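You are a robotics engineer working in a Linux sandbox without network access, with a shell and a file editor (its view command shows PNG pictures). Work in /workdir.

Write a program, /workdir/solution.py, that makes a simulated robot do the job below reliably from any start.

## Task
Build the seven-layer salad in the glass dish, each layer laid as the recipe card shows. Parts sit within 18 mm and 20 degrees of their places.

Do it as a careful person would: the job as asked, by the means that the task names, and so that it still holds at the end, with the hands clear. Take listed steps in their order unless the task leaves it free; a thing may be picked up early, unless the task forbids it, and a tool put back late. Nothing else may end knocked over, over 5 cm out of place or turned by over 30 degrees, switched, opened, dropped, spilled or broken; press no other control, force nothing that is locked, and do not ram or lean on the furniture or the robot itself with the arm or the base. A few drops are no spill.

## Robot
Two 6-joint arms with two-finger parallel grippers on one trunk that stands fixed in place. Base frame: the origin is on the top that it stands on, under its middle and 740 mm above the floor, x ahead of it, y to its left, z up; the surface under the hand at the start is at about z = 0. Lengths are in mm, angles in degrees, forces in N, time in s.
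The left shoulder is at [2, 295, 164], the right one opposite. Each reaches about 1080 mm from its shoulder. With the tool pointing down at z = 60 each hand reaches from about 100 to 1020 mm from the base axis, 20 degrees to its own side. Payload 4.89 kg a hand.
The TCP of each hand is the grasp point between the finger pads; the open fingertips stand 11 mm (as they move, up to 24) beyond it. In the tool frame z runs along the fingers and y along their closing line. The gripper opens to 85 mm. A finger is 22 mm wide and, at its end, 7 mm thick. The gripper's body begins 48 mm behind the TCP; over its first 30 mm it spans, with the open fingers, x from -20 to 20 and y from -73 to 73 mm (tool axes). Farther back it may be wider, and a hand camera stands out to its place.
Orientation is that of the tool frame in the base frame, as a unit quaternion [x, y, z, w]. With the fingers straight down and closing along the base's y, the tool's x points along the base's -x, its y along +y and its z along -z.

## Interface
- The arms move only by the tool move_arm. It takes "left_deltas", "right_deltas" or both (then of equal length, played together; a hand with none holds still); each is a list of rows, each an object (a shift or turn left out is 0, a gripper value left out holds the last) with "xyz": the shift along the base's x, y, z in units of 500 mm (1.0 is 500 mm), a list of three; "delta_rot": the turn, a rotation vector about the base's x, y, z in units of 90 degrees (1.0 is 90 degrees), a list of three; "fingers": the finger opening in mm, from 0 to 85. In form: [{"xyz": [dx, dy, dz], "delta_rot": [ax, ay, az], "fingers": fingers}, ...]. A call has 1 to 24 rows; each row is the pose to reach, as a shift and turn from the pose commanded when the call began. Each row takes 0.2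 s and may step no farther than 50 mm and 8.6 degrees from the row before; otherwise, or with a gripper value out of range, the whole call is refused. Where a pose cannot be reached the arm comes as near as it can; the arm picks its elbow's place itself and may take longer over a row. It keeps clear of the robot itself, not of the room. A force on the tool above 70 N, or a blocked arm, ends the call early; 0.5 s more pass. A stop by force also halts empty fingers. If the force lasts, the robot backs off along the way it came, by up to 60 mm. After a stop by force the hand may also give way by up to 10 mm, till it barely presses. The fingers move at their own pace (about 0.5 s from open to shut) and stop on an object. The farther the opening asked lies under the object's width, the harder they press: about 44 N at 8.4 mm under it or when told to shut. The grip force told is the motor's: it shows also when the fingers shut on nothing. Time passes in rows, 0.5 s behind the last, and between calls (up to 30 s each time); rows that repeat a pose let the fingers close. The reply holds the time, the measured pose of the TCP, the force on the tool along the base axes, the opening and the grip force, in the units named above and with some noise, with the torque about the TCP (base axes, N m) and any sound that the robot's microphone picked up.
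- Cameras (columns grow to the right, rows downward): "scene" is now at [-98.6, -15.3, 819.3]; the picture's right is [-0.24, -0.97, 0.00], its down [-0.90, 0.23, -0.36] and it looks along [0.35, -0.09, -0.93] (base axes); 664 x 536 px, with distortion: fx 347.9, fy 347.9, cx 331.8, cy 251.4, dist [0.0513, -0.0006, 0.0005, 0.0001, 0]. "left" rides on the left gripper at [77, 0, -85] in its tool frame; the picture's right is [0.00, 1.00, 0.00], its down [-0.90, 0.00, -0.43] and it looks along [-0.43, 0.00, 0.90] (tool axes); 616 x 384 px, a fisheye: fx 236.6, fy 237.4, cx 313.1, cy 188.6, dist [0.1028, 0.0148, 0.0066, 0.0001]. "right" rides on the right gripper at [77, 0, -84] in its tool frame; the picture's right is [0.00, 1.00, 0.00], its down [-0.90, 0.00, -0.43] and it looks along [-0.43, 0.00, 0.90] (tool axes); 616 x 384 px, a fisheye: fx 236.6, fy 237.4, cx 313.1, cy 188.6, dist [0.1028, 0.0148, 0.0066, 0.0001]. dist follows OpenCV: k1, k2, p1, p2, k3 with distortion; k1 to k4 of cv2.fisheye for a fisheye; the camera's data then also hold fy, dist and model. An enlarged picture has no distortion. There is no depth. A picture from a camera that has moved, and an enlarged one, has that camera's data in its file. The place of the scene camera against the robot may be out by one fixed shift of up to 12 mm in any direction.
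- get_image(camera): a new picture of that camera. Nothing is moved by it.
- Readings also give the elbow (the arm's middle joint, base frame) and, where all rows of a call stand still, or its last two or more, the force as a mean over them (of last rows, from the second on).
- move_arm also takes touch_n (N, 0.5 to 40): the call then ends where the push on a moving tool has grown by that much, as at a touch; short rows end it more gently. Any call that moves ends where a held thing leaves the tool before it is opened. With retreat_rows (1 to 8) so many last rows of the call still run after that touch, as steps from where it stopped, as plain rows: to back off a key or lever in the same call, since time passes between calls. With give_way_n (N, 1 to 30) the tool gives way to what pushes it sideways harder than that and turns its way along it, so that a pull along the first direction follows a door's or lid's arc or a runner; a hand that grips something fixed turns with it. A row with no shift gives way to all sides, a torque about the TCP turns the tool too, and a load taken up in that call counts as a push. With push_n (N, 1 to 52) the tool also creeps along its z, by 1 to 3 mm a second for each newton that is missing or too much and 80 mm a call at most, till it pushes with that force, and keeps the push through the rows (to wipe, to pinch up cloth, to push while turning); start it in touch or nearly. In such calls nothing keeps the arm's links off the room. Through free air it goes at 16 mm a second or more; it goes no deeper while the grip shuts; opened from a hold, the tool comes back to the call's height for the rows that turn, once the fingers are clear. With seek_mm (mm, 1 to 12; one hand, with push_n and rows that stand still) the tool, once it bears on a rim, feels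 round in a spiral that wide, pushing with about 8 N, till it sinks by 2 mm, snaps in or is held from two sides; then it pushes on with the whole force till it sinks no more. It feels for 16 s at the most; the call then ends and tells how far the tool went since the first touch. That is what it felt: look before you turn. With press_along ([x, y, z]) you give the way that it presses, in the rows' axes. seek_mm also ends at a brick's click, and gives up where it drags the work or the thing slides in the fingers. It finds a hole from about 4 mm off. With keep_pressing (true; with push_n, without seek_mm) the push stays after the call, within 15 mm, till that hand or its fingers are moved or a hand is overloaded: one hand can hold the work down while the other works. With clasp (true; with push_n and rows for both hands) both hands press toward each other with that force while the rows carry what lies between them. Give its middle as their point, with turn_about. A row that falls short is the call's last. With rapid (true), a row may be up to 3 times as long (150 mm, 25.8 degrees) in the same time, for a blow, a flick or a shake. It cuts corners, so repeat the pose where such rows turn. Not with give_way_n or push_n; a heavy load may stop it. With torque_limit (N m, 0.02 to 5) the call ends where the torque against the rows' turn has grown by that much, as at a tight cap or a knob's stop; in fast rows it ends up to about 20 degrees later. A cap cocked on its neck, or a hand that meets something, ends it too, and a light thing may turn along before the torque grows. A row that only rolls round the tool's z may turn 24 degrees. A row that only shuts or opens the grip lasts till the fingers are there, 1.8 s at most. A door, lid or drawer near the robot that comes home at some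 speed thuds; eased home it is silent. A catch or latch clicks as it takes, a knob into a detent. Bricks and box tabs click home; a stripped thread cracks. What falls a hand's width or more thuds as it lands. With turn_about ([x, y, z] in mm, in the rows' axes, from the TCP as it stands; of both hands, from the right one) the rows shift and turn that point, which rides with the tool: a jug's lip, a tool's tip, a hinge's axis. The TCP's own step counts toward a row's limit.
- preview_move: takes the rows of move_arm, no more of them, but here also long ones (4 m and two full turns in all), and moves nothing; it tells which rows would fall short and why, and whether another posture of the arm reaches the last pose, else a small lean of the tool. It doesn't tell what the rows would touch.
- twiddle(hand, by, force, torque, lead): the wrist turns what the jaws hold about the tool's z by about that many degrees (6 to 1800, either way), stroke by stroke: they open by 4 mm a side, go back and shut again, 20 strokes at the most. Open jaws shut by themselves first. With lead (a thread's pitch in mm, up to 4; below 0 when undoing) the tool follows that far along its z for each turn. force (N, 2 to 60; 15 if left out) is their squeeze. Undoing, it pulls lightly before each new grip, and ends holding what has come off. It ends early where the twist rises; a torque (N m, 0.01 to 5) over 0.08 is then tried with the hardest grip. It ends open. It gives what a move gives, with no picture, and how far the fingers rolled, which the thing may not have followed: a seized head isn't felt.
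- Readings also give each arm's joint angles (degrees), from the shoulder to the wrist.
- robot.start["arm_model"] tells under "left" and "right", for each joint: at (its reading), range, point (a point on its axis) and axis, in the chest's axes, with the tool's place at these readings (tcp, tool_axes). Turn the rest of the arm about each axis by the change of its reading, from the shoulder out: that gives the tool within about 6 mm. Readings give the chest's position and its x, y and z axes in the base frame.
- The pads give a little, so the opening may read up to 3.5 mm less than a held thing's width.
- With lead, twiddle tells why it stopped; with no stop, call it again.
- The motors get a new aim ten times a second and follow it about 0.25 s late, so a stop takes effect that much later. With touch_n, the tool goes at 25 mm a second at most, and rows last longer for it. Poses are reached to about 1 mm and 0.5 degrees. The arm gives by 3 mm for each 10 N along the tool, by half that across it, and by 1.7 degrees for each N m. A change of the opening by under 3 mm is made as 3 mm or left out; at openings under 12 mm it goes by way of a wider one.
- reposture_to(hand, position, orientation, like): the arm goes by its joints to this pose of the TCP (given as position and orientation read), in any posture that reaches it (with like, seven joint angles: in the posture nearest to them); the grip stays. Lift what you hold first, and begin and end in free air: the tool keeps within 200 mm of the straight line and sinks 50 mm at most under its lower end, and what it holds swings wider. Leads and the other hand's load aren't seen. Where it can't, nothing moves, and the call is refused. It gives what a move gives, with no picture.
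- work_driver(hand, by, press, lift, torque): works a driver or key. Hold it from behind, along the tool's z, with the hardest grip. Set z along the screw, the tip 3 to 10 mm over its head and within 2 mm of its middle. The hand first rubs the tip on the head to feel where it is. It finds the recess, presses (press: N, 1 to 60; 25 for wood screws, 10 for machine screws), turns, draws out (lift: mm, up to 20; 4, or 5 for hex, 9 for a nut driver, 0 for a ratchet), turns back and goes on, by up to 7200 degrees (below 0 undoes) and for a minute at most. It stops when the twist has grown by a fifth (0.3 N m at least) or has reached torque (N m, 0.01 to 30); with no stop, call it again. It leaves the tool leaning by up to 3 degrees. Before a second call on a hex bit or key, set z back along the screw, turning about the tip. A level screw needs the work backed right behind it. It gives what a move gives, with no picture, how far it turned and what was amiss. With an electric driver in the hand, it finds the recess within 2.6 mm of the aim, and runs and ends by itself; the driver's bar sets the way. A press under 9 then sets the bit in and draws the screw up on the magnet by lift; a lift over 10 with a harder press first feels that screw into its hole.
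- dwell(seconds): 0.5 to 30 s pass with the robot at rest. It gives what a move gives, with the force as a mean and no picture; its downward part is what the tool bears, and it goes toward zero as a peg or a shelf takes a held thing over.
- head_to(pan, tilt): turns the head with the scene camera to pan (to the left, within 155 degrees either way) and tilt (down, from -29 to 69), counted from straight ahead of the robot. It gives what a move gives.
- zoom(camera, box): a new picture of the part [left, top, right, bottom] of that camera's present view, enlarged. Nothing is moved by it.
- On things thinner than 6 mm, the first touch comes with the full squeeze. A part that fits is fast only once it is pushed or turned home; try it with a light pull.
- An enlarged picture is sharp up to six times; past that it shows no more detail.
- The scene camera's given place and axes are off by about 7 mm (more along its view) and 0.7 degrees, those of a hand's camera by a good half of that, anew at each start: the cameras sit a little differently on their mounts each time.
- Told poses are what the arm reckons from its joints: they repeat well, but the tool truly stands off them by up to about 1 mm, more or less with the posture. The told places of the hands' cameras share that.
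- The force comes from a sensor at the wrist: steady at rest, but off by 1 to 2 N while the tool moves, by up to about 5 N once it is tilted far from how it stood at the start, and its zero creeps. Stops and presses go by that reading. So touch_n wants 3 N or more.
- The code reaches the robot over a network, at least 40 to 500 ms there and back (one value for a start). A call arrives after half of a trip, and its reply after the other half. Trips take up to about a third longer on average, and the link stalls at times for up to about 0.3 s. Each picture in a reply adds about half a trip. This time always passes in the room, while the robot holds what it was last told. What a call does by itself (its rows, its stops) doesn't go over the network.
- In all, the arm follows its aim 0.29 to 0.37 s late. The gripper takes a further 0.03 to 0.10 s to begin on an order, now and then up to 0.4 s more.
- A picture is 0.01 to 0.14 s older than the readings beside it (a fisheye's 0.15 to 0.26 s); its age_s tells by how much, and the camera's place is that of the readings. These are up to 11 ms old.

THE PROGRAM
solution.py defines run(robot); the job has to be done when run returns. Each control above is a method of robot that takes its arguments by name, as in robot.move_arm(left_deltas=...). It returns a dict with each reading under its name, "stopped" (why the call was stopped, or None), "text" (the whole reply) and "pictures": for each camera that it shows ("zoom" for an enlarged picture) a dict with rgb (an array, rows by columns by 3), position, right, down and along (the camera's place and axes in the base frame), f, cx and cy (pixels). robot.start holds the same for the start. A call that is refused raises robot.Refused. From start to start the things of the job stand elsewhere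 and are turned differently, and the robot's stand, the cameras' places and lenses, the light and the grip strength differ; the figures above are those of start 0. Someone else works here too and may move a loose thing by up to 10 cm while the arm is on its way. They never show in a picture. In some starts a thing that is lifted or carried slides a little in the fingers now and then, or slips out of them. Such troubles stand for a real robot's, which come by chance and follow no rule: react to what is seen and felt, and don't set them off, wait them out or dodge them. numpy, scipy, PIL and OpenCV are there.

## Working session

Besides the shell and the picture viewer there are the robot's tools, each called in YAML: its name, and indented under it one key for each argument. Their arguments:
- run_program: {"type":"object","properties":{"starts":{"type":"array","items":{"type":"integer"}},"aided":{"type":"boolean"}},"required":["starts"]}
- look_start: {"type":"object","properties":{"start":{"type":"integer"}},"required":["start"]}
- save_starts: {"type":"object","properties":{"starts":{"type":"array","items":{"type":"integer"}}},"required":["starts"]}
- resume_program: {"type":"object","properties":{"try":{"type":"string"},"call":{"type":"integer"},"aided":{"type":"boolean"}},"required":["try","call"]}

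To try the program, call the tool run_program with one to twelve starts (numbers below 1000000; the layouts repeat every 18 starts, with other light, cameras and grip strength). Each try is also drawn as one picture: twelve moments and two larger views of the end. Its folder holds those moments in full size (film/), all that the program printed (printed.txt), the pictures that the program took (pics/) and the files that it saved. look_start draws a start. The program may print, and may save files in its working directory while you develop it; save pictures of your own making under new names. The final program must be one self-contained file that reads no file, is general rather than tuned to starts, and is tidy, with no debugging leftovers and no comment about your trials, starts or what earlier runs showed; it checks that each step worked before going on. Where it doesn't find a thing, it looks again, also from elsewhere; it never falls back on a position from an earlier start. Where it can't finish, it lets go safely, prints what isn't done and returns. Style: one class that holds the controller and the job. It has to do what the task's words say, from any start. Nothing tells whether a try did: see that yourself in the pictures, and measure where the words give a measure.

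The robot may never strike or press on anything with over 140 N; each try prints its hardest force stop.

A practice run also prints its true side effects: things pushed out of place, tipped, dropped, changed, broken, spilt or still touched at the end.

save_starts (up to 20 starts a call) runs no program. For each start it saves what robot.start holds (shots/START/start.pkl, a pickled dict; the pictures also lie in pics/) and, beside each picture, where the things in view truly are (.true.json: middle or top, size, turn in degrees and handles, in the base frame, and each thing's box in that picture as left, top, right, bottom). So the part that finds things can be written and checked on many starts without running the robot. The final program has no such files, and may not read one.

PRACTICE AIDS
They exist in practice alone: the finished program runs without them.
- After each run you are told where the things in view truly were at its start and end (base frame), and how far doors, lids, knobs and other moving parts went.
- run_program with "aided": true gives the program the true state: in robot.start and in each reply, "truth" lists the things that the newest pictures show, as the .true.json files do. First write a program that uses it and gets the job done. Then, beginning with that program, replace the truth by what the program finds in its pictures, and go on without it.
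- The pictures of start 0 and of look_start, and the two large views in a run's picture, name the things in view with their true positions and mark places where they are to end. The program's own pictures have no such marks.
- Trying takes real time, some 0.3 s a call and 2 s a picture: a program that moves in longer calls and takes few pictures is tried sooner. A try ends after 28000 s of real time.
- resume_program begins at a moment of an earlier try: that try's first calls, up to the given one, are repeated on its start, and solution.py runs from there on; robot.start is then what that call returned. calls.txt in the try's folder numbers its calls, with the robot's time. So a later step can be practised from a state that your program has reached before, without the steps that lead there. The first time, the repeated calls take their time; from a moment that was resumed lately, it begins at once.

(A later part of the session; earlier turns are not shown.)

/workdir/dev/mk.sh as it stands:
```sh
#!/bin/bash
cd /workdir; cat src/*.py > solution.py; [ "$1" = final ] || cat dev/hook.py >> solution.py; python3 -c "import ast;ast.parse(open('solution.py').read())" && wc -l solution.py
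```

run_program:
  starts: [1116,1117,1118,1119,1120,1121,1122,1123,1124,1125,1126,1127]

```text
start 1116: the program ran to its end; ended at 559 s after 456 calls; force stops 0; side effects: none; picture: runs/034_start1116/film.png
truly, at the start (base frame, mm): glass dish middle [295.0, -99.0, 40.0], turned 160.0 degrees; iceberg slab middle [421.0, 281.0, 22.0], turned -70.0 degrees; cauliflower slice middle [370.0, 51.0, 18.0], turned 67.0 degrees; cauliflower slice middle [271.0, 55.0, 18.0], turned -111.0 degrees; onion slice middle [422.0, -232.0, 17.0], turned 1.0 degrees; onion slice middle [261.0, -249.0, 17.0], turned 60.0 degrees; celery stick middle [315.0, 192.0, 18.0], turned -91.0 degrees; celery stick middle [274.0, 277.0, 18.0], turned -89.0 degrees; pea pod middle [401.0, -441.0, 18.0], turned 177.0 degrees; pea pod middle [236.0, -374.0, 18.0], turned -58.0 degrees; pea pod middle [244.0, -458.0, 18.0], turned -80.0 degrees; cheddar slice middle [416.0, -329.0, 16.0], turned 160.0 degrees; bacon rasher middle [323.0, -410.0, 16.0], turned -89.0 degrees; bacon rasher middle [167.0, 154.0, 12.0], turned -172.0 degrees; recipe card middle [587.0, -51.0, 133.0], turned -94.0 degrees; prep board middle [317.0, -365.0, 6.0], turned -90.0 degrees
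truly, at the end (base frame, mm): glass dish middle [295.0, -99.0, 40.0], turned 160.0 degrees; iceberg slab middle [296.0, -99.0, 16.0], turned -19.0 degrees; onion slice middle [330.0, -112.0, 42.0], turned 12.0 degrees; onion slice middle [262.0, -87.0, 42.0], turned 40.0 degrees; celery stick middle [290.0, -116.0, 53.0], turned -19.0 degrees; celery stick middle [300.0, -81.0, 53.0], turned -20.0 degrees; pea pod middle [256.0, -85.0, 64.0], turned -20.0 degrees; pea pod middle [335.0, -113.0, 64.0], turned -20.0 degrees; pea pod middle [296.0, -98.0, 64.0], turned -20.0 degrees; cheddar slice middle [295.0, -99.0, 74.0], turned 160.0 degrees; bacon rasher middle [301.0, -81.0, 82.0], turned -20.0 degrees; bacon rasher middle [290.0, -116.0, 82.0], turned 161.0 degrees

start 1117: the program ran to its end; ended at 670 s after 479 calls; force stops 0; side effects: none; picture: runs/034_start1117/film.png
truly, at the start (base frame, mm): glass dish middle [230.0, 125.0, 40.0], turned -29.0 degrees; iceberg slab middle [405.0, 488.0, 21.0], turned 85.0 degrees; cauliflower slice middle [368.0, 291.0, 18.0], turned -98.0 degrees; cauliflower slice middle [304.0, 387.0, 18.0], turned 90.0 degrees; onion slice middle [395.0, -123.0, 17.0], turned -36.0 degrees; onion slice middle [264.0, -47.0, 17.0], turned -106.0 degrees; celery stick middle [306.0, 507.0, 18.0], turned -84.0 degrees; celery stick middle [242.0, 453.0, 18.0], turned -84.0 degrees; pea pod middle [299.0, -116.0, 18.0], turned -73.0 degrees; pea pod middle [243.0, -146.0, 18.0], turned -179.0 degrees; pea pod middle [245.0, -248.0, 18.0], turned -80.0 degrees; cheddar slice middle [359.0, -227.0, 16.0], turned -171.0 degrees; bacon rasher middle [318.0, -303.0, 12.0], turned 172.0 degrees;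 bacon rasher middle [162.0, 287.0, 13.0], turned 5.0 degrees; recipe card middle [569.0, 130.0, 133.0], turned -96.0 degrees; prep board middle [318.0, -154.0, 6.0], turned -90.0 degrees
truly, at the end (base frame, mm): glass dish middle [230.0, 125.0, 40.0], turned -29.0 degrees; iceberg slab middle [230.0, 124.0, 16.0], turned 151.0 degrees; cauliflower slice middle [198.0, 142.0, 32.0], turned -30.0 degrees; cauliflower slice middle [261.0, 108.0, 32.0], turned -30.0 degrees; celery stick middle [220.0, 109.0, 53.0], turned -29.0 degrees; celery stick middle [239.0, 141.0, 53.0], turned -30.0 degrees; pea pod middle [194.0, 147.0, 64.0], turned -29.0 degrees; pea pod middle [267.0, 105.0, 64.0], turned -29.0 degrees; pea pod middle [229.0, 125.0, 64.0], turned -29.0 degrees; cheddar slice middle [231.0, 124.0, 74.0], turned 151.0 degrees; bacon rasher middle [239.0, 140.0, 82.0], turned 151.0 degrees; bacon rasher middle [212.0, 115.0, 82.0], turned -29.0 degrees

start 1118: the program ran to its end; ended at 539 s after 454 calls; force stops 0; side effects: none; picture: runs/034_start1118/film.png
truly, at the start (base frame, mm): glass dish middle [342.0, 22.0, 40.0], turned -177.0 degrees; iceberg slab middle [431.0, 341.0, 22.0], turned 51.0 degrees; cauliflower slice middle [383.0, 153.0, 18.0], turned -34.0 degrees; cauliflower slice middle [246.0, 135.0, 18.0], turned 13.0 degrees; onion slice middle [402.0, -127.0, 17.0], turned -160.0 degrees; onion slice middle [309.0, -136.0, 17.0], turned -21.0 degrees; celery stick middle [324.0, 314.0, 18.0], turned -90.0 degrees; celery stick middle [269.0, 306.0, 18.0], turned -88.0 degrees; pea pod middle [238.0, -250.0, 18.0], turned -92.0 degrees; pea pod middle [242.0, -304.0, 18.0], turned -84.0 degrees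; pea pod middle [246.0, -358.0, 18.0], turned -76.0 degrees; cheddar slice middle [432.0, -281.0, 15.0], turned -76.0 degrees; bacon rasher middle [332.0, -403.0, 15.0], turned -87.0 degrees; bacon rasher middle [101.0, 133.0, 4.0], turned -149.0 degrees; recipe card middle [587.0, -10.0, 133.0], turned -90.0 degrees; prep board middle [312.0, -259.0, 6.0], turned -86.0 degrees
truly, at the end (base frame, mm): glass dish middle [342.0, 22.0, 40.0], turned -177.0 degrees; iceberg slab middle [343.0, 22.0, 16.0], turned 3.0 degrees; cauliflower slice middle [307.0, 21.0, 32.0], turned 2.0 degrees; cauliflower slice middle [377.0, 24.0, 32.0], turned 4.0 degrees; onion slice middle [377.0, 24.0, 42.0], turned -157.0 degrees; onion slice middle [307.0, 21.0, 42.0], turned -17.0 degrees; celery stick middle [342.0, 4.0, 53.0], turned -177.0 degrees; celery stick middle [341.0, 40.0, 53.0], turned -177.0 degrees; pea pod middle [300.0, 20.0, 64.0], turned 4.0 degrees; pea pod middle [384.0, 24.0, 64.0], turned 3.0 degrees; pea pod middle [342.0, 21.0, 64.0], turned 4.0 degrees; cheddar slice middle [342.0, 24.0, 74.0], turned 3.0 degrees; bacon rasher middle [342.0, 40.0, 82.0], turned -177.0 degrees; bacon rasher middle [344.0, 4.0, 82.0], turned -177.0 degrees

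start 1119: the program ran to its end; ended at 569 s after 481 calls; force stops 0; side effects: none; picture: runs/034_start1119/film.png
truly, at the start (base frame, mm): glass dish middle [289.0, 5.0, 40.0], turned -90.0 degrees; iceberg slab middle [437.0, 331.0, 22.0], turned -32.0 degrees; cauliflower slice middle [384.0, 150.0, 18.0], turned 159.0 degrees; cauliflower slice middle [289.0, 153.0, 18.0], turned -161.0 degrees; onion slice middle [441.0, -191.0, 14.0], turned -78.0 degrees; onion slice middle [330.0, -154.0, 17.0], turned 65.0 degrees; celery stick middle [328.0, 318.0, 18.0], turned -91.0 degrees; celery stick middle [273.0, 312.0, 18.0], turned -89.0 degrees; pea pod middle [226.0, -389.0, 18.0], turned 71.0 degrees; pea pod middle [245.0, -297.0, 18.0], turned -89.0 degrees; pea pod middle [270.0, -219.0, 18.0], turned -3.0 degrees; cheddar slice middle [437.0, -322.0, 15.0], turned -112.0 degrees; bacon rasher middle [324.0, -304.0, 16.0], turned -90.0 degrees; bacon rasher middle [89.0, 158.0, 4.0], turned 105.0 degrees; recipe card middle [593.0, -11.0, 133.0], turned -92.0 degrees; prep board middle [319.0, -258.0, 6.0], turned -91.0 degrees
truly, at the end (base frame, mm): glass dish middle [289.0, 4.0, 40.0], turned -90.0 degrees; iceberg slab middle [289.0, 5.0, 16.0], turned -91.0 degrees; cauliflower slice middle [290.0, 39.0, 32.0], turned -92.0 degrees; cauliflower slice middle [289.0, -34.0, 32.0], turned -90.0 degrees; onion slice middle [289.0, -34.0, 42.0], turned -78.0 degrees; onion slice middle [288.0, 39.0, 42.0], turned 105.0 degrees; celery stick middle [271.0, 5.0, 53.0], turned -90.0 degrees; celery stick middle [307.0, 5.0, 53.0], turned -90.0 degrees; pea pod middle [290.0, 8.0, 64.0], turned -90.0 degrees; pea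 pod middle [288.0, -34.0, 64.0], turned -90.0 degrees; pea pod middle [289.0, 50.0, 64.0], turned -90.0 degrees; cheddar slice middle [288.0, 4.0, 74.0], turned -90.0 degrees; bacon rasher middle [307.0, 5.0, 82.0], turned -90.0 degrees; bacon rasher middle [269.0, 3.0, 82.0], turned 91.0 degrees
Setback: the fingers missed the celery.

start 1120: the program ran to its end; ended at 655 s after 497 calls; force stops 0; side effects: none; picture: runs/034_start1120/film.png
truly, at the start (base frame, mm): glass dish middle [174.0, -84.0, 40.0], turned 1.0 degrees; iceberg slab middle [356.0, 306.0, 21.0], turned 147.0 degrees; cauliflower slice middle [313.0, 80.0, 18.0], turned 156.0 degrees; cauliflower slice middle [198.0, 82.0, 18.0], turned -52.0 degrees; onion slice middle [373.0, -252.0, 17.0], turned -122.0 degrees; onion slice middle [246.0, -215.0, 13.0], turned -18.0 degrees; celery stick middle [253.0, 235.0, 18.0], turned -81.0 degrees; celery stick middle [200.0, 220.0, 18.0], turned -79.0 degrees; pea pod middle [191.0, -349.0, 18.0], turned -97.0 degrees; pea pod middle [218.0, -429.0, 18.0], turned 20.0 degrees; pea pod middle [238.0, -505.0, 18.0], turned 62.0 degrees; cheddar slice middle [352.0, -377.0, 16.0], turned -118.0 degrees; bacon rasher middle [269.0, -410.0, 16.0], turned -90.0 degrees; bacon rasher middle [76.0, 209.0, 4.0], turned 110.0 degrees; recipe card middle [537.0, -70.0, 133.0], turned -86.0 degrees; prep board middle [253.0, 186.0, 6.0], turned -80.0 degrees
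truly, at the end (base frame, mm): glass dish middle [174.0, -84.0, 40.0], turned 1.0 degrees; iceberg slab middle [174.0, -84.0, 16.0], turned -178.0 degrees; cauliflower slice middle [138.0, -85.0, 32.0], turned 1.0 degrees; onion slice middle [138.0, -85.0, 42.0], turned -48.0 degrees; celery stick middle [176.0, -102.0, 53.0], turned 1.0 degrees; celery stick middle [175.0, -66.0, 53.0], turned 1.0 degrees; pea pod middle [130.0, -87.0, 64.0], turned 2.0 degrees; pea pod middle [215.0, -82.0, 64.0], turned 2.0 degrees; pea pod middle [173.0, -85.0, 64.0], turned 2.0 degrees; cheddar slice middle [174.0, -83.0, 74.0], turned -179.0 degrees; bacon rasher middle [174.0, -66.0, 82.0], turned -177.0 degrees; bacon rasher middle [174.0, -102.0, 82.0], turned -179.0 degrees
Setback: the fingers do not get down beside the cauliflower.

start 1121: the program ran to its end; ended at 771 s after 614 calls; force stops 0; side effects: none; picture: runs/034_start1121/film.png
truly, at the start (base frame, mm): glass dish middle [292.0, -61.0, 40.0], turned 15.0 degrees; iceberg slab middle [439.0, 307.0, 22.0], turned 82.0 degrees; cauliflower slice middle [429.0, 73.0, 18.0], turned 50.0 degrees; cauliflower slice middle [241.0, 93.0, 18.0], turned -104.0 degrees; onion slice middle [402.0, -239.0, 17.0], turned -67.0 degrees; onion slice middle [265.0, -278.0, 17.0], turned 141.0 degrees; celery stick middle [351.0, 118.0, 18.0], turned -94.0 degrees; celery stick middle [266.0, 229.0, 18.0], turned 75.0 degrees; pea pod middle [256.0, -345.0, 18.0], turned -102.0 degrees; pea pod middle [416.0, -378.0, 18.0], turned 15.0 degrees; pea pod middle [262.0, -483.0, 18.0], turned -8.0 degrees; cheddar slice middle [419.0, -491.0, 16.0], turned 145.0 degrees; bacon rasher middle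 [329.0, -412.0, 16.0], turned -95.0 degrees; bacon rasher middle [49.0, 250.0, 4.0], turned -52.0 degrees; recipe card middle [594.0, -39.0, 133.0], turned -92.0 degrees; prep board middle [327.0, 184.0, 6.0], turned -91.0 degrees
truly, at the end (base frame, mm): glass dish middle [292.0, -61.0, 40.0], turned 15.0 degrees; iceberg slab middle [292.0, -61.0, 16.0], turned 15.0 degrees; cauliflower slice middle [256.0, -70.0, 32.0], turned 14.0 degrees; onion slice middle [256.0, -71.0, 42.0], turned 157.0 degrees; celery stick middle [296.0, -78.0, 53.0], turned -165.0 degrees; celery stick middle [287.0, -43.0, 53.0], turned 15.0 degrees; pea pod middle [251.0, -73.0, 64.0], turned 16.0 degrees; cheddar slice middle [286.0, -59.0, 74.0], turned -164.0 degrees; bacon rasher middle [296.0, -79.0, 82.0], turned -165.0 degrees; bacon rasher middle [286.0, -43.0, 82.0], turned 16.0 degrees
Setback: the dish is not where it was seen.
Setback: the dish is not where it was seen.
Setback: the dish is not where it was seen.
Setback: the dish is not where it was seen.
Setback: the dish is not where it was seen.
Setback: the dish is not where it was seen.

start 1122: the program ran to its end; ended at 696 s after 537 calls; force stops 0; side effects: none; picture: runs/034_start1122/film.png
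truly, at the start (base frame, mm): glass dish middle [234.0, -50.0, 40.0], turned -97.0 degrees; iceberg slab middle [353.0, 335.0, 22.0], turned -99.0 degrees; cauliflower slice middle [348.0, 200.0, 18.0], turned 170.0 degrees; cauliflower slice middle [202.0, 158.0, 18.0], turned -133.0 degrees; onion slice middle [374.0, -225.0, 17.0], turned 128.0 degrees; onion slice middle [177.0, -251.0, 17.0], turned -56.0 degrees; celery stick middle [283.0, 288.0, 18.0], turned -99.0 degrees; celery stick middle [189.0, 296.0, 18.0], turned -133.0 degrees; pea pod middle [373.0, -295.0, 18.0], turned -96.0 degrees; pea pod middle [198.0, -351.0, 18.0], turned -87.0 degrees; pea pod middle [243.0, -450.0, 18.0], turned 82.0 degrees; cheddar slice middle [373.0, -410.0, 16.0], turned 78.0 degrees; bacon rasher middle [287.0, -272.0, 16.0], turned 88.0 degrees; bacon rasher middle [80.0, 142.0, 10.0], turned -171.0 degrees; recipe card middle [539.0, -17.0, 133.0], turned -90.0 degrees; prep board middle [271.0, -310.0, 6.0], turned -89.0 degrees
truly, at the end (base frame, mm): glass dish middle [234.0, -50.0, 40.0], turned -97.0 degrees; iceberg slab middle [234.0, -49.0, 16.0], turned -99.0 degrees; cauliflower slice middle [238.0, -14.0, 32.0], turned -99.0 degrees; cauliflower slice middle [229.0, -85.0, 32.0], turned -99.0 degrees; onion slice middle [229.0, -84.0, 42.0], turned 124.0 degrees; celery stick middle [252.0, -53.0, 53.0], turned -97.0 degrees; celery stick middle [216.0, -47.0, 53.0], turned -97.0 degrees; pea pod middle [229.0, -92.0, 64.0], turned -98.0 degrees; cheddar slice middle [233.0, -51.0, 74.0], turned 82.0 degrees; bacon rasher middle [251.0, -52.0, 82.0], turned 83.0 degrees; bacon rasher middle [216.0, -49.0, 82.0], turned -98.0 degrees
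Setback: the cheddar slipped out.
Setback: the cheddar slipped out.

start 1123: the program ran to its end; ended at 610 s after 455 calls; force stops 0; side effects: none; picture: runs/034_start1123/film.png
truly, at the start (base frame, mm): glass dish middle [259.0, -26.0, 40.0], turned -10.0 degrees; iceberg slab middle [427.0, 229.0, 22.0], turned -67.0 degrees; cauliflower slice middle [414.0, 93.0, 18.0], turned 77.0 degrees; cauliflower slice middle [285.0, 136.0, 18.0], turned 10.0 degrees; onion slice middle [399.0, -187.0, 17.0], turned 141.0 degrees; onion slice middle [225.0, -207.0, 17.0], turned 97.0 degrees; celery stick middle [338.0, 257.0, 18.0], turned -91.0 degrees; celery stick middle [270.0, 333.0, 18.0], turned -107.0 degrees; pea pod middle [246.0, -296.0, 18.0], turned -96.0 degrees; pea pod middle [263.0, -347.0, 18.0], turned -76.0 degrees; pea pod middle [322.0, -231.0, 18.0], turned 179.0 degrees; cheddar slice middle [399.0, -355.0, 16.0], turned -91.0 degrees; bacon rasher middle [272.0, -460.0, 12.0], turned 7.0 degrees; bacon rasher middle [177.0, 287.0, 11.0], turned 45.0 degrees; recipe card middle [594.0, -45.0, 133.0], turned -90.0 degrees; prep board middle [319.0, -310.0, 6.0], turned -90.0 degrees
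truly, at the end (base frame, mm): glass dish middle [259.0, -26.0, 40.0], turned -10.0 degrees; iceberg slab middle [259.0, -27.0, 16.0], turned -9.0 degrees; cauliflower slice middle [294.0, -32.0, 32.0], turned -11.0 degrees; cauliflower slice middle [223.0, -19.0, 32.0], turned -11.0 degrees; onion slice middle [294.0, -33.0, 42.0], turned 131.0 degrees; onion slice middle [223.0, -20.0, 42.0], turned 87.0 degrees; celery stick middle [256.0, -44.0, 53.0], turned -10.0 degrees; celery stick middle [260.0, -8.0, 53.0], turned 170.0 degrees; pea pod middle [301.0, -33.0, 64.0], turned -10.0 degrees; pea pod middle [260.0, -26.0, 64.0], turned -10.0 degrees; pea pod middle [218.0, -19.0, 64.0], turned -10.0 degrees; cheddar slice middle [259.0, -25.0, 74.0], turned -10.0 degrees; bacon rasher middle [260.0, -9.0, 82.0], turned -9.0 degrees; bacon rasher middle [257.0, -44.0, 82.0], turned -10.0 degrees

start 1124: the program ran to its end; ended at 578 s after 470 calls; force stops 0; side effects: none; picture: runs/034_start1124/film.png
truly, at the start (base frame, mm): glass dish middle [261.0, 15.0, 40.0], turned -160.0 degrees; iceberg slab middle [409.0, 354.0, 22.0], turned -109.0 degrees; cauliflower slice middle [421.0, 138.0, 18.0], turned 78.0 degrees; cauliflower slice middle [264.0, 154.0, 18.0], turned -97.0 degrees; onion slice middle [425.0, -132.0, 17.0], turned 32.0 degrees; onion slice middle [272.0, -112.0, 14.0], turned 93.0 degrees; celery stick middle [328.0, 318.0, 18.0], turned -91.0 degrees; celery stick middle [272.0, 419.0, 17.0], turned -80.0 degrees; pea pod middle [327.0, -197.0, 18.0], turned 55.0 degrees; pea pod middle [246.0, -300.0, 18.0], turned -88.0 degrees; pea pod middle [237.0, -370.0, 18.0], turned 110.0 degrees; cheddar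 slice middle [436.0, -323.0, 16.0], turned 28.0 degrees; bacon rasher middle [325.0, -305.0, 16.0], turned -89.0 degrees; bacon rasher middle [131.0, 202.0, 4.0], turned -150.0 degrees; recipe card middle [590.0, 39.0, 133.0], turned -93.0 degrees; prep board middle [319.0, 270.0, 6.0], turned -90.0 degrees
truly, at the end (base frame, mm): glass dish middle [261.0, 15.0, 40.0], turned -160.0 degrees; iceberg slab middle [262.0, 15.0, 16.0], turned -161.0 degrees; cauliflower slice middle [295.0, 27.0, 32.0], turned 18.0 degrees; cauliflower slice middle [227.0, 3.0, 32.0], turned 18.0 degrees; onion slice middle [294.0, 27.0, 42.0], turned 52.0 degrees; onion slice middle [226.0, 3.0, 42.0], turned 83.0 degrees; celery stick middle [267.0, -2.0, 53.0], turned -160.0 degrees; celery stick middle [253.0, 32.0, 53.0], turned -160.0 degrees; pea pod middle [220.0, 3.0, 64.0], turned 20.0 degrees; pea pod middle [298.0, 28.0, 64.0], turned 19.0 degrees; pea pod middle [261.0, 14.0, 64.0], turned 20.0 degrees; cheddar slice middle [260.0, 12.0, 74.0], turned 20.0 degrees; bacon rasher middle [252.0, 31.0, 82.0], turned -161.0 degrees; bacon rasher middle [265.0, -3.0, 82.0], turned -161.0 degrees

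start 1125: the program ran to its end; ended at 605 s after 455 calls; force stops 0; side effects: none; picture: runs/034_start1125/film.png
truly, at the start (base frame, mm): glass dish middle [200.0, 17.0, 40.0], turned -3.0 degrees; iceberg slab middle [386.0, 435.0, 22.0], turned 21.0 degrees; cauliflower slice middle [339.0, 280.0, 18.0], turned -114.0 degrees; cauliflower slice middle [395.0, 178.0, 15.0], turned -9.0 degrees; onion slice middle [305.0, -114.0, 17.0], turned 22.0 degrees; onion slice middle [211.0, -115.0, 17.0], turned 123.0 degrees; celery stick middle [278.0, 368.0, 18.0], turned -91.0 degrees; celery stick middle [223.0, 362.0, 18.0], turned -89.0 degrees; pea pod middle [199.0, -223.0, 18.0], turned -91.0 degrees; pea pod middle [203.0, -277.0, 18.0], turned -83.0 degrees; pea pod middle [212.0, -351.0, 18.0], turned 34.0 degrees; cheddar slice middle [387.0, -341.0, 16.0], turned 35.0 degrees; bacon rasher middle [282.0, -276.0, 16.0], turned -84.0 degrees; bacon rasher middle [5.0, 193.0, 4.0], turned -103.0 degrees; recipe card middle [558.0, 99.0, 133.0], turned -90.0 degrees; prep board middle [269.0, 320.0, 6.0], turned -90.0 degrees
truly, at the end (base frame, mm): glass dish middle [200.0, 17.0, 40.0], turned -3.0 degrees; iceberg slab middle [200.0, 17.0, 16.0], turned -3.0 degrees; cauliflower slice middle [165.0, 20.0, 32.0], turned -4.0 degrees; cauliflower slice middle [238.0, 16.0, 32.0], turned -5.0 degrees; onion slice middle [237.0, 16.0, 42.0], turned 19.0 degrees; onion slice middle [164.0, 19.0, 42.0], turned 120.0 degrees; celery stick middle [202.0, 35.0, 53.0], turned -3.0 degrees; celery stick middle [202.0, -1.0, 53.0], turned -3.0 degrees; pea pod middle [158.0, 20.0, 64.0], turned -2.0 degrees; pea pod middle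 [242.0, 16.0, 64.0], turned -3.0 degrees; pea pod middle [200.0, 18.0, 64.0], turned -3.0 degrees; cheddar slice middle [203.0, 17.0, 74.0], turned -3.0 degrees; bacon rasher middle [202.0, 36.0, 82.0], turned -3.0 degrees; bacon rasher middle [200.0, -1.0, 82.0], turned 177.0 degrees

start 1126: the program ran to its end; ended at 700 s after 564 calls; force stops 0; side effects: none; picture: runs/034_start1126/film.png
truly, at the start (base frame, mm): glass dish middle [293.0, 21.0, 40.0], turned -92.0 degrees; iceberg slab middle [428.0, 328.0, 22.0], turned 175.0 degrees; cauliflower slice middle [386.0, 178.0, 18.0], turned -70.0 degrees; cauliflower slice middle [303.0, 184.0, 18.0], turned -86.0 degrees; onion slice middle [347.0, -177.0, 17.0], turned -4.0 degrees; onion slice middle [398.0, -256.0, 17.0], turned 23.0 degrees; celery stick middle [328.0, 318.0, 18.0], turned -91.0 degrees; celery stick middle [273.0, 312.0, 18.0], turned -89.0 degrees; pea pod middle [276.0, -187.0, 18.0], turned 5.0 degrees; pea pod middle [239.0, -295.0, 18.0], turned -87.0 degrees; pea pod middle [263.0, -363.0, 18.0], turned 173.0 degrees; cheddar slice middle [399.0, -395.0, 16.0], turned -67.0 degrees; bacon rasher middle [318.0, -299.0, 16.0], turned -88.0 degrees; bacon rasher middle [164.0, 134.0, 4.0], turned -100.0 degrees; recipe card middle [549.0, -62.0, 133.0], turned -89.0 degrees; prep board middle [312.0, -254.0, 6.0], turned -89.0 degrees
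truly, at the end (base frame, mm): glass dish middle [294.0, 21.0, 40.0], turned -92.0 degrees; iceberg slab middle [296.0, 21.0, 16.0], turned 87.0 degrees; cauliflower slice middle [294.0, -14.0, 32.0], turned -93.0 degrees; cauliflower slice middle [297.0, 57.0, 32.0], turned -93.0 degrees; onion slice middle [294.0, 57.0, 42.0], turned -6.0 degrees; onion slice middle [292.0, -15.0, 42.0], turned 21.0 degrees; celery stick middle [279.0, 25.0, 53.0], turned -92.0 degrees; celery stick middle [313.0, 20.0, 53.0], turned -92.0 degrees; pea pod middle [296.0, 63.0, 64.0], turned -92.0 degrees; pea pod middle [292.0, -17.0, 64.0], turned -92.0 degrees; pea pod middle [296.0, 18.0, 64.0], turned -92.0 degrees; cheddar slice middle [296.0, 20.0, 74.0], turned -92.0 degrees; bacon rasher middle [312.0, 20.0, 82.0], turned -92.0 degrees; bacon rasher middle [276.0, 22.0, 82.0], turned -92.0 degrees
Setback: the cauliflower does not go down into the dish.
Setback: the cauliflower does not go down into the dish.

start 1127: the program ran to its end; ended at 601 s after 456 calls; force stops 0; side effects: none; picture: runs/034_start1127/film.png
truly, at the start (base frame, mm): glass dish middle [251.0, -81.0, 40.0], turned -26.0 degrees; iceberg slab middle [438.0, 242.0, 22.0], turned -28.0 degrees; cauliflower slice middle [402.0, 107.0, 18.0], turned -20.0 degrees; cauliflower slice middle [267.0, 78.0, 18.0], turned -125.0 degrees; onion slice middle [366.0, -250.0, 17.0], turned -46.0 degrees; onion slice middle [227.0, -253.0, 17.0], turned 58.0 degrees; celery stick middle [328.0, 218.0, 18.0], turned -91.0 degrees; celery stick middle [235.0, 225.0, 18.0], turned -61.0 degrees; pea pod middle [245.0, -323.0, 18.0], turned -98.0 degrees; pea pod middle [328.0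, -479.0, 18.0], turned 108.0 degrees; pea pod middle [253.0, -375.0, 18.0], turned -126.0 degrees; cheddar slice middle [396.0, -386.0, 16.0], turned -93.0 degrees; bacon rasher middle [322.0, -384.0, 16.0], turned -91.0 degrees; bacon rasher middle [146.0, 239.0, 4.0], turned -106.0 degrees; recipe card middle [595.0, -50.0, 133.0], turned -91.0 degrees; prep board middle [319.0, 170.0, 6.0], turned -90.0 degrees
truly, at the end (base frame, mm): glass dish middle [251.0, -81.0, 40.0], turned -26.0 degrees; iceberg slab middle [252.0, -81.0, 16.0], turned -26.0 degrees; cauliflower slice middle [285.0, -97.0, 32.0], turned -27.0 degrees; cauliflower slice middle [220.0, -65.0, 32.0], turned -27.0 degrees; onion slice middle [283.0, -96.0, 42.0], turned -72.0 degrees; onion slice middle [218.0, -65.0, 42.0], turned 32.0 degrees; celery stick middle [245.0, -98.0, 53.0], turned -25.0 degrees; celery stick middle [261.0, -67.0, 53.0], turned -26.0 degrees; pea pod middle [290.0, -99.0, 64.0], turned -25.0 degrees; pea pod middle [213.0, -63.0, 64.0], turned -25.0 degrees; pea pod middle [251.0, -82.0, 64.0], turned -25.0 degrees; cheddar slice middle [251.0, -81.0, 74.0], turned -26.0 degrees; bacon rasher middle [258.0, -65.0, 82.0], turned -25.0 degrees; bacon rasher middle [243.0, -98.0, 82.0], turned -26.0 degrees
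```

```bash
cd /workdir; dev/mk.sh; ls runs/034_start1121/; ls runs/034_start1121/pics | wc -l; head -5 runs/034_start1121/calls.txt | cut -c1-200
```

```text
1460 solution.py
calls.txt
film
film.png
pics
printed.txt
solution.py
330
1 2.6 s move_arm
2 5.1 s move_arm
3 10.1 s move_arm
4 15.1 s move_arm
5 15.2 s get_image
```

run_program:
  starts: [1117,1121,1126,1120]
  aided: true

```text
start 1117: the program ran to its end; ended at 631 s after 460 calls; force stops 0; side effects: none; picture: runs/035_start1117/film.png
truly, at the start (base frame, mm): glass dish middle [230.0, 125.0, 40.0], turned -29.0 degrees; iceberg slab middle [405.0, 488.0, 21.0], turned 85.0 degrees; cauliflower slice middle [368.0, 291.0, 18.0], turned -98.0 degrees; cauliflower slice middle [304.0, 387.0, 18.0], turned 90.0 degrees; onion slice middle [395.0, -123.0, 17.0], turned -36.0 degrees; onion slice middle [264.0, -47.0, 17.0], turned -106.0 degrees; celery stick middle [306.0, 507.0, 18.0], turned -84.0 degrees; celery stick middle [242.0, 453.0, 18.0], turned -84.0 degrees; pea pod middle [299.0, -116.0, 18.0], turned -73.0 degrees; pea pod middle [243.0, -146.0, 18.0], turned -179.0 degrees; pea pod middle [245.0, -248.0, 18.0], turned -80.0 degrees; cheddar slice middle [359.0, -227.0, 16.0], turned -171.0 degrees; bacon rasher middle [318.0, -303.0, 12.0], turned 172.0 degrees; bacon rasher middle [162.0, 287.0, 13.0], turned 5.0 degrees; recipe card middle [569.0, 130.0, 133.0], turned -96.0 degrees; prep board middle [318.0, -154.0, 6.0], turned -90.0 degrees
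truly, at the end (base frame, mm): glass dish middle [230.0, 125.0, 40.0], turned -29.0 degrees; iceberg slab middle [230.0, 125.0, 16.0], turned 151.0 degrees; cauliflower slice middle [199.0, 143.0, 32.0], turned -31.0 degrees; cauliflower slice middle [262.0, 109.0, 32.0], turned -30.0 degrees; celery stick middle [221.0, 108.0, 53.0], turned -29.0 degrees; celery stick middle [240.0, 141.0, 53.0], turned -30.0 degrees; pea pod middle [194.0, 146.0, 64.0], turned -29.0 degrees; pea pod middle [266.0, 104.0, 64.0], turned -29.0 degrees; pea pod middle [230.0, 125.0, 64.0], turned -29.0 degrees; cheddar slice middle [230.0, 123.0, 74.0], turned 151.0 degrees; bacon rasher middle [221.0, 109.0, 82.0], turned 151.0 degrees; bacon rasher middle [229.0, 146.0, 82.0], turned -29.0 degrees

start 1121: the program ran to its end; ended at 770 s after 614 calls; force stops 0; side effects: none; picture: runs/035_start1121/film.png
truly, at the start (base frame, mm): glass dish middle [292.0, -61.0, 40.0], turned 15.0 degrees; iceberg slab middle [439.0, 307.0, 22.0], turned 82.0 degrees; cauliflower slice middle [429.0, 73.0, 18.0], turned 50.0 degrees; cauliflower slice middle [241.0, 93.0, 18.0], turned -104.0 degrees; onion slice middle [402.0, -239.0, 17.0], turned -67.0 degrees; onion slice middle [265.0, -278.0, 17.0], turned 141.0 degrees; celery stick middle [351.0, 118.0, 18.0], turned -94.0 degrees; celery stick middle [266.0, 229.0, 18.0], turned 75.0 degrees; pea pod middle [256.0, -345.0, 18.0], turned -102.0 degrees; pea pod middle [416.0, -378.0, 18.0], turned 15.0 degrees; pea pod middle [262.0, -483.0, 18.0], turned -8.0 degrees; cheddar slice middle [419.0, -491.0, 16.0], turned 145.0 degrees; bacon rasher middle [329.0, -412.0, 16.0], turned -95.0 degrees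; bacon rasher middle [49.0, 250.0, 4.0], turned -52.0 degrees; recipe card middle [594.0, -39.0, 133.0], turned -92.0 degrees; prep board middle [327.0, 184.0, 6.0], turned -91.0 degrees
truly, at the end (base frame, mm): glass dish middle [292.0, -61.0, 40.0], turned 15.0 degrees; iceberg slab middle [292.0, -60.0, 16.0], turned 15.0 degrees; cauliflower slice middle [256.0, -71.0, 32.0], turned 14.0 degrees; onion slice middle [257.0, -71.0, 42.0], turned 156.0 degrees; celery stick middle [296.0, -78.0, 53.0], turned -165.0 degrees; celery stick middle [286.0, -44.0, 53.0], turned 15.0 degrees; pea pod middle [251.0, -72.0, 64.0], turned 16.0 degrees; pea pod middle [332.0, -51.0, 64.0], turned 16.0 degrees; cheddar slice middle [293.0, -59.0, 74.0], turned -166.0 degrees; bacon rasher middle [296.0, -79.0, 82.0], turned -164.0 degrees; bacon rasher middle [285.0, -43.0, 82.0], turned 16.0 degrees
Setback: the dish is not where it was seen.
Setback: the dish is not where it was seen.
Setback: the dish is not where it was seen.
Setback: the dish is not where it was seen.
Setback: the dish is not where it was seen.
Setback: the dish is not where it was seen.

start 1126: the program ran to its end; ended at 707 s after 576 calls; force stops 0; side effects: none; picture: runs/035_start1126/film.png
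truly, at the start (base frame, mm): glass dish middle [293.0, 21.0, 40.0], turned -92.0 degrees; iceberg slab middle [428.0, 328.0, 22.0], turned 175.0 degrees; cauliflower slice middle [386.0, 178.0, 18.0], turned -70.0 degrees; cauliflower slice middle [303.0, 184.0, 18.0], turned -86.0 degrees; onion slice middle [347.0, -177.0, 17.0], turned -4.0 degrees; onion slice middle [398.0, -256.0, 17.0], turned 23.0 degrees; celery stick middle [328.0, 318.0, 18.0], turned -91.0 degrees; celery stick middle [273.0, 312.0, 18.0], turned -89.0 degrees; pea pod middle [276.0, -187.0, 18.0], turned 5.0 degrees; pea pod middle [239.0, -295.0, 18.0], turned -87.0 degrees; pea pod middle [263.0, -363.0, 18.0], turned 173.0 degrees; cheddar slice middle [399.0, -395.0, 16.0], turned -67.0 degrees; bacon rasher middle [318.0, -299.0, 16.0], turned -88.0 degrees; bacon rasher middle [164.0, 134.0, 4.0], turned -100.0 degrees; recipe card middle [549.0, -62.0, 133.0], turned -89.0 degrees; prep board middle [312.0, -254.0, 6.0], turned -89.0 degrees
truly, at the end (base frame, mm): glass dish middle [294.0, 21.0, 40.0], turned -92.0 degrees; iceberg slab middle [297.0, 21.0, 16.0], turned 87.0 degrees; cauliflower slice middle [294.0, -14.0, 32.0], turned -93.0 degrees; cauliflower slice middle [297.0, 56.0, 32.0], turned -96.0 degrees; onion slice middle [300.0, 56.0, 42.0], turned -4.0 degrees; onion slice middle [293.0, -15.0, 42.0], turned 21.0 degrees; celery stick middle [280.0, 24.0, 53.0], turned -92.0 degrees; celery stick middle [314.0, 21.0, 53.0], turned -92.0 degrees; pea pod middle [296.0, 63.0, 64.0], turned -92.0 degrees; pea pod middle [293.0, -17.0, 64.0], turned -92.0 degrees; pea pod middle [295.0, 17.0, 64.0], turned -93.0 degrees; cheddar slice middle [294.0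, 22.0, 74.0], turned -92.0 degrees; bacon rasher middle [313.0, 21.0, 82.0], turned -92.0 degrees; bacon rasher middle [277.0, 22.0, 82.0], turned -92.0 degrees
Setback: the cauliflower does not go down into the dish.
Setback: the cauliflower does not go down into the dish.
Setback: the onion slipped out.
Setback: the celery slipped out.

start 1120: the program ran to its end; ended at 700 s after 534 calls; force stops 0; side effects: none; picture: runs/035_start1120/film.png
truly, at the start (base frame, mm): glass dish middle [174.0, -84.0, 40.0], turned 1.0 degrees; iceberg slab middle [356.0, 306.0, 21.0], turned 147.0 degrees; cauliflower slice middle [313.0, 80.0, 18.0], turned 156.0 degrees; cauliflower slice middle [198.0, 82.0, 18.0], turned -52.0 degrees; onion slice middle [373.0, -252.0, 17.0], turned -122.0 degrees; onion slice middle [246.0, -215.0, 13.0], turned -18.0 degrees; celery stick middle [253.0, 235.0, 18.0], turned -81.0 degrees; celery stick middle [200.0, 220.0, 18.0], turned -79.0 degrees; pea pod middle [191.0, -349.0, 18.0], turned -97.0 degrees; pea pod middle [218.0, -429.0, 18.0], turned 20.0 degrees; pea pod middle [238.0, -505.0, 18.0], turned 62.0 degrees; cheddar slice middle [352.0, -377.0, 16.0], turned -118.0 degrees; bacon rasher middle [269.0, -410.0, 16.0], turned -90.0 degrees; bacon rasher middle [76.0, 209.0, 4.0], turned 110.0 degrees; recipe card middle [537.0, -70.0, 133.0], turned -86.0 degrees; prep board middle [253.0, 186.0, 6.0], turned -80.0 degrees
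truly, at the end (base frame, mm): glass dish middle [174.0, -84.0, 40.0], turned 1.0 degrees; iceberg slab middle [175.0, -84.0, 16.0], turned -178.0 degrees; cauliflower slice middle [210.0, -82.0, 32.0], turned 1.0 degrees; cauliflower slice middle [139.0, -85.0, 32.0], turned 1.0 degrees; onion slice middle [139.0, -85.0, 42.0], turned 24.0 degrees; celery stick middle [175.0, -102.0, 53.0], turned 2.0 degrees; celery stick middle [175.0, -66.0, 53.0], turned 1.0 degrees; pea pod middle [132.0, -83.0, 64.0], turned 2.0 degrees; pea pod middle [215.0, -83.0, 64.0], turned 2.0 degrees; pea pod middle [174.0, -84.0, 64.0], turned 2.0 degrees; cheddar slice middle [175.0, -85.0, 74.0], turned -178.0 degrees; bacon rasher middle [174.0, -67.0, 82.0], turned -178.0 degrees; bacon rasher middle [175.0, -103.0, 82.0], turned -178.0 degrees
Setback: the celery is no longer where it was seen.
Setback: stopped in row 10 (right hand): the held thing left the tool; the commanded pose is now the measured one.
```

```bash
cd /workdir/dev; echo "## 1121"; grep -v preview ../runs/035_start1121/trace.txt | grep -n -B7 -A2 "SETBACK" | cut -c1-200 | head -90
```

```text
## 1121
83- 230   278   held [  0.   -0.  -21.4  -0.    0.    0. ] sup 0.54 w 19.1 f 17.6  ERR [1.1 0.2 0.6] yaw 0.1 tilt 0/0 m 0.56
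84- 230   278   dish True sup 0.89 at [291.7 -60.9  40.   15.4   0.    0. ] ERR [-0.3  0.1  0. ] yaw 0.4 tilt 0/0
85- 234   283   held [  0.   -0.  -21.4  -0.    0.    0. ] sup 0.64 w 19.1 f 17.7  ERR [0.4 0.3 1.1] yaw 0.3 tilt 0/0 m 0.60
86- 236   287   fingers 25.5-> 25.2 0.1 [-0.3, 0.0, 0.3] z 75.3
87- 241   292   dish True sup 0.91 at [291.7 -60.9  40.   15.4   0.    0. ] ERR [-0.3  0.1  0. ] yaw 0.4 tilt 0/0
88- 241   292   laid [ -0.8 -17.5   0. ]  ERR [-0.4  0.   0. ] yaw 0.4 tilt 0/0
89- 241   292   laid [-1.6 18.4 -0.2]  ERR [-0.7  0.4  0. ] yaw 0.3 tilt 0/0
90: 257   315   SETBACK RuntimeError('the dish is not where it was seen')
91- 267   323 survey card90 boar99 boar90 pea 100 pea 99 pea 99 ched100 baco87 baco79
92- 268   334 == pea pod left [ 261.9 -343.8   14.5  -11.4    1.3    0. ]
--
124- 350   426   dish True sup 0.87 at [291.5 -60.9  40.   16.1   0.    0. ] ERR [-0.5  0.1  0. ] yaw 1.1 tilt 0/0
125- 354   431   held [  4.4   0.  -22.5  -0.  -12.    0. ] sup 0.97 w 14.8 f 20.9  ERR [0.5 0.2 0.4] yaw -0.2 tilt 0/0 m 0.99
126- 356   435   fingers 20.4-> 20.2 0.1 [0.7, -0.5, 0.4] z 89.3
127- 361   439   dish True sup 0.92 at [291.5 -60.9  40.   16.1   0.    0. ] ERR [-0.5  0.1  0. ] yaw 1.1 tilt 0/0
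128- 361   439   laid [-41.9   1.1  90.4]  ERR [-0.   0.6  0.5] yaw 0.5 tilt 0/0
129- 361   439   laid [42.4 -0.3 90.3]  ERR [0.4 1.5 0.5] yaw 0.3 tilt 0/0
130- 361   439   laid [ 0.1  0.9 89.9]  ERR [0.4 1.  0.5] yaw -0.1 tilt 0/0
131: 377   466   SETBACK RuntimeError('the dish is not where it was seen')
132- 387   474 survey card90 boar99 boar91 ched100 baco86 baco78
133: 400   496   SETBACK RuntimeError('the dish is not where it was seen')
134- 400   496 SWEEP dish
135- 410   513 == cheddar left [ 424.6 -484.8   13.   -34.7    1.9   -0.1]
--
140- 426   533   held [ -8.9  -0.  -18.3  -0.   25.   -0. ] sup 0.50 w 50.8 f 1.6  ERR [1.3 0.4 0.9] yaw -0.1 tilt 0/1 m 0.78
141- 430   537   held [ -8.9  -0.  -18.3  -0.   25.   -0. ] sup 0.44 w 50.8 f 1.6  ERR [ 0.8 -0.4  0.7] yaw 0.1 tilt 0/0 m 0.80
142- 430   537   dish True sup 0.68 at [293.7 -58.9  40.   14.3   0.    0. ] ERR [1.7 2.1 0. ] yaw -0.7 tilt 0/0
143- 434   542   held [ -8.9  -0.  -18.3  -0.   25.   -0. ] sup 0.39 w 50.8 f 1.5  ERR [ 0.5 -0.   0.9] yaw 0.4 tilt 0/0 m 0.79
144- 436   546   fingers 61.0-> 60.8 0.1 [-0.3, 0.3, 0.1] z 95.3
145- 441   550   dish True sup 0.72 at [293.8 -60.3  40.   15.5   0.    0. ] ERR [1.8 0.7 0. ] yaw 0.5 tilt 0/0
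146- 441   550   laid [-1.8  1.7 -1. ]  ERR [-1.4 -0.2  0. ] yaw 0.5 tilt 0/0
147: 457   574   SETBACK RuntimeError('the dish is not where it was seen')
148- 467   582 survey card91 boar99 boar98 baco86 baco78
149: 480   604   SETBACK RuntimeError('the dish is not where it was seen')
150- 480   604 SWEEP dish
151- 490   621 == bacon left [ 335.2 -408.7   13.    86.1   -0.2   -3.7]
--
156- 506   639   held [ -0.   -0.  -21.9   0.    0.    0. ] sup 0.63 w 20.2 f 8.8  ERR [ 1.1 -0.2  0.9] yaw 0.2 tilt 0/1 m 0.85
157- 510   642   held [ -0.   -0.  -21.9   0.    0.    0. ] sup 0.71 w 20.2 f 8.9  ERR [-0.1 -0.3  0.6] yaw -0.3 tilt 0/1 m 0.86
158- 510   642   dish True sup 0.91 at [291.6 -60.8  40.   15.4   0.    0. ] ERR [-0.4  0.2  0. ] yaw 0.4 tilt 0/0
159- 514   648   held [ -0.   -0.  -21.9   0.    0.    0. ] sup 0.77 w 20.2 f 8.4  ERR [0.3 0.1 1. ] yaw 0.3 tilt 0/0 m 0.91
160- 516   652   fingers 25.5-> 25.6 0.0 [0.3, 0.1, 0.6] z 104.6
161- 521   656   dish True sup 0.91 at [291.6 -60.8  40.   15.4   0.    0. ] ERR [-0.4  0.2  0. ] yaw 0.4 tilt 0/0
162- 521   656   laid [ -0.4 -18.2   0.5]  ERR [0.1 0.5 0. ] yaw -0.1 tilt 0/0
163: 537   679   SETBACK RuntimeError('the dish is not where it was seen')
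164- 547   687 survey card90 boar99 boar98 baco86
165- 548   696 == bacon left [ 46.9 242.8  13.  -52.2  -2.5   4.3]
```

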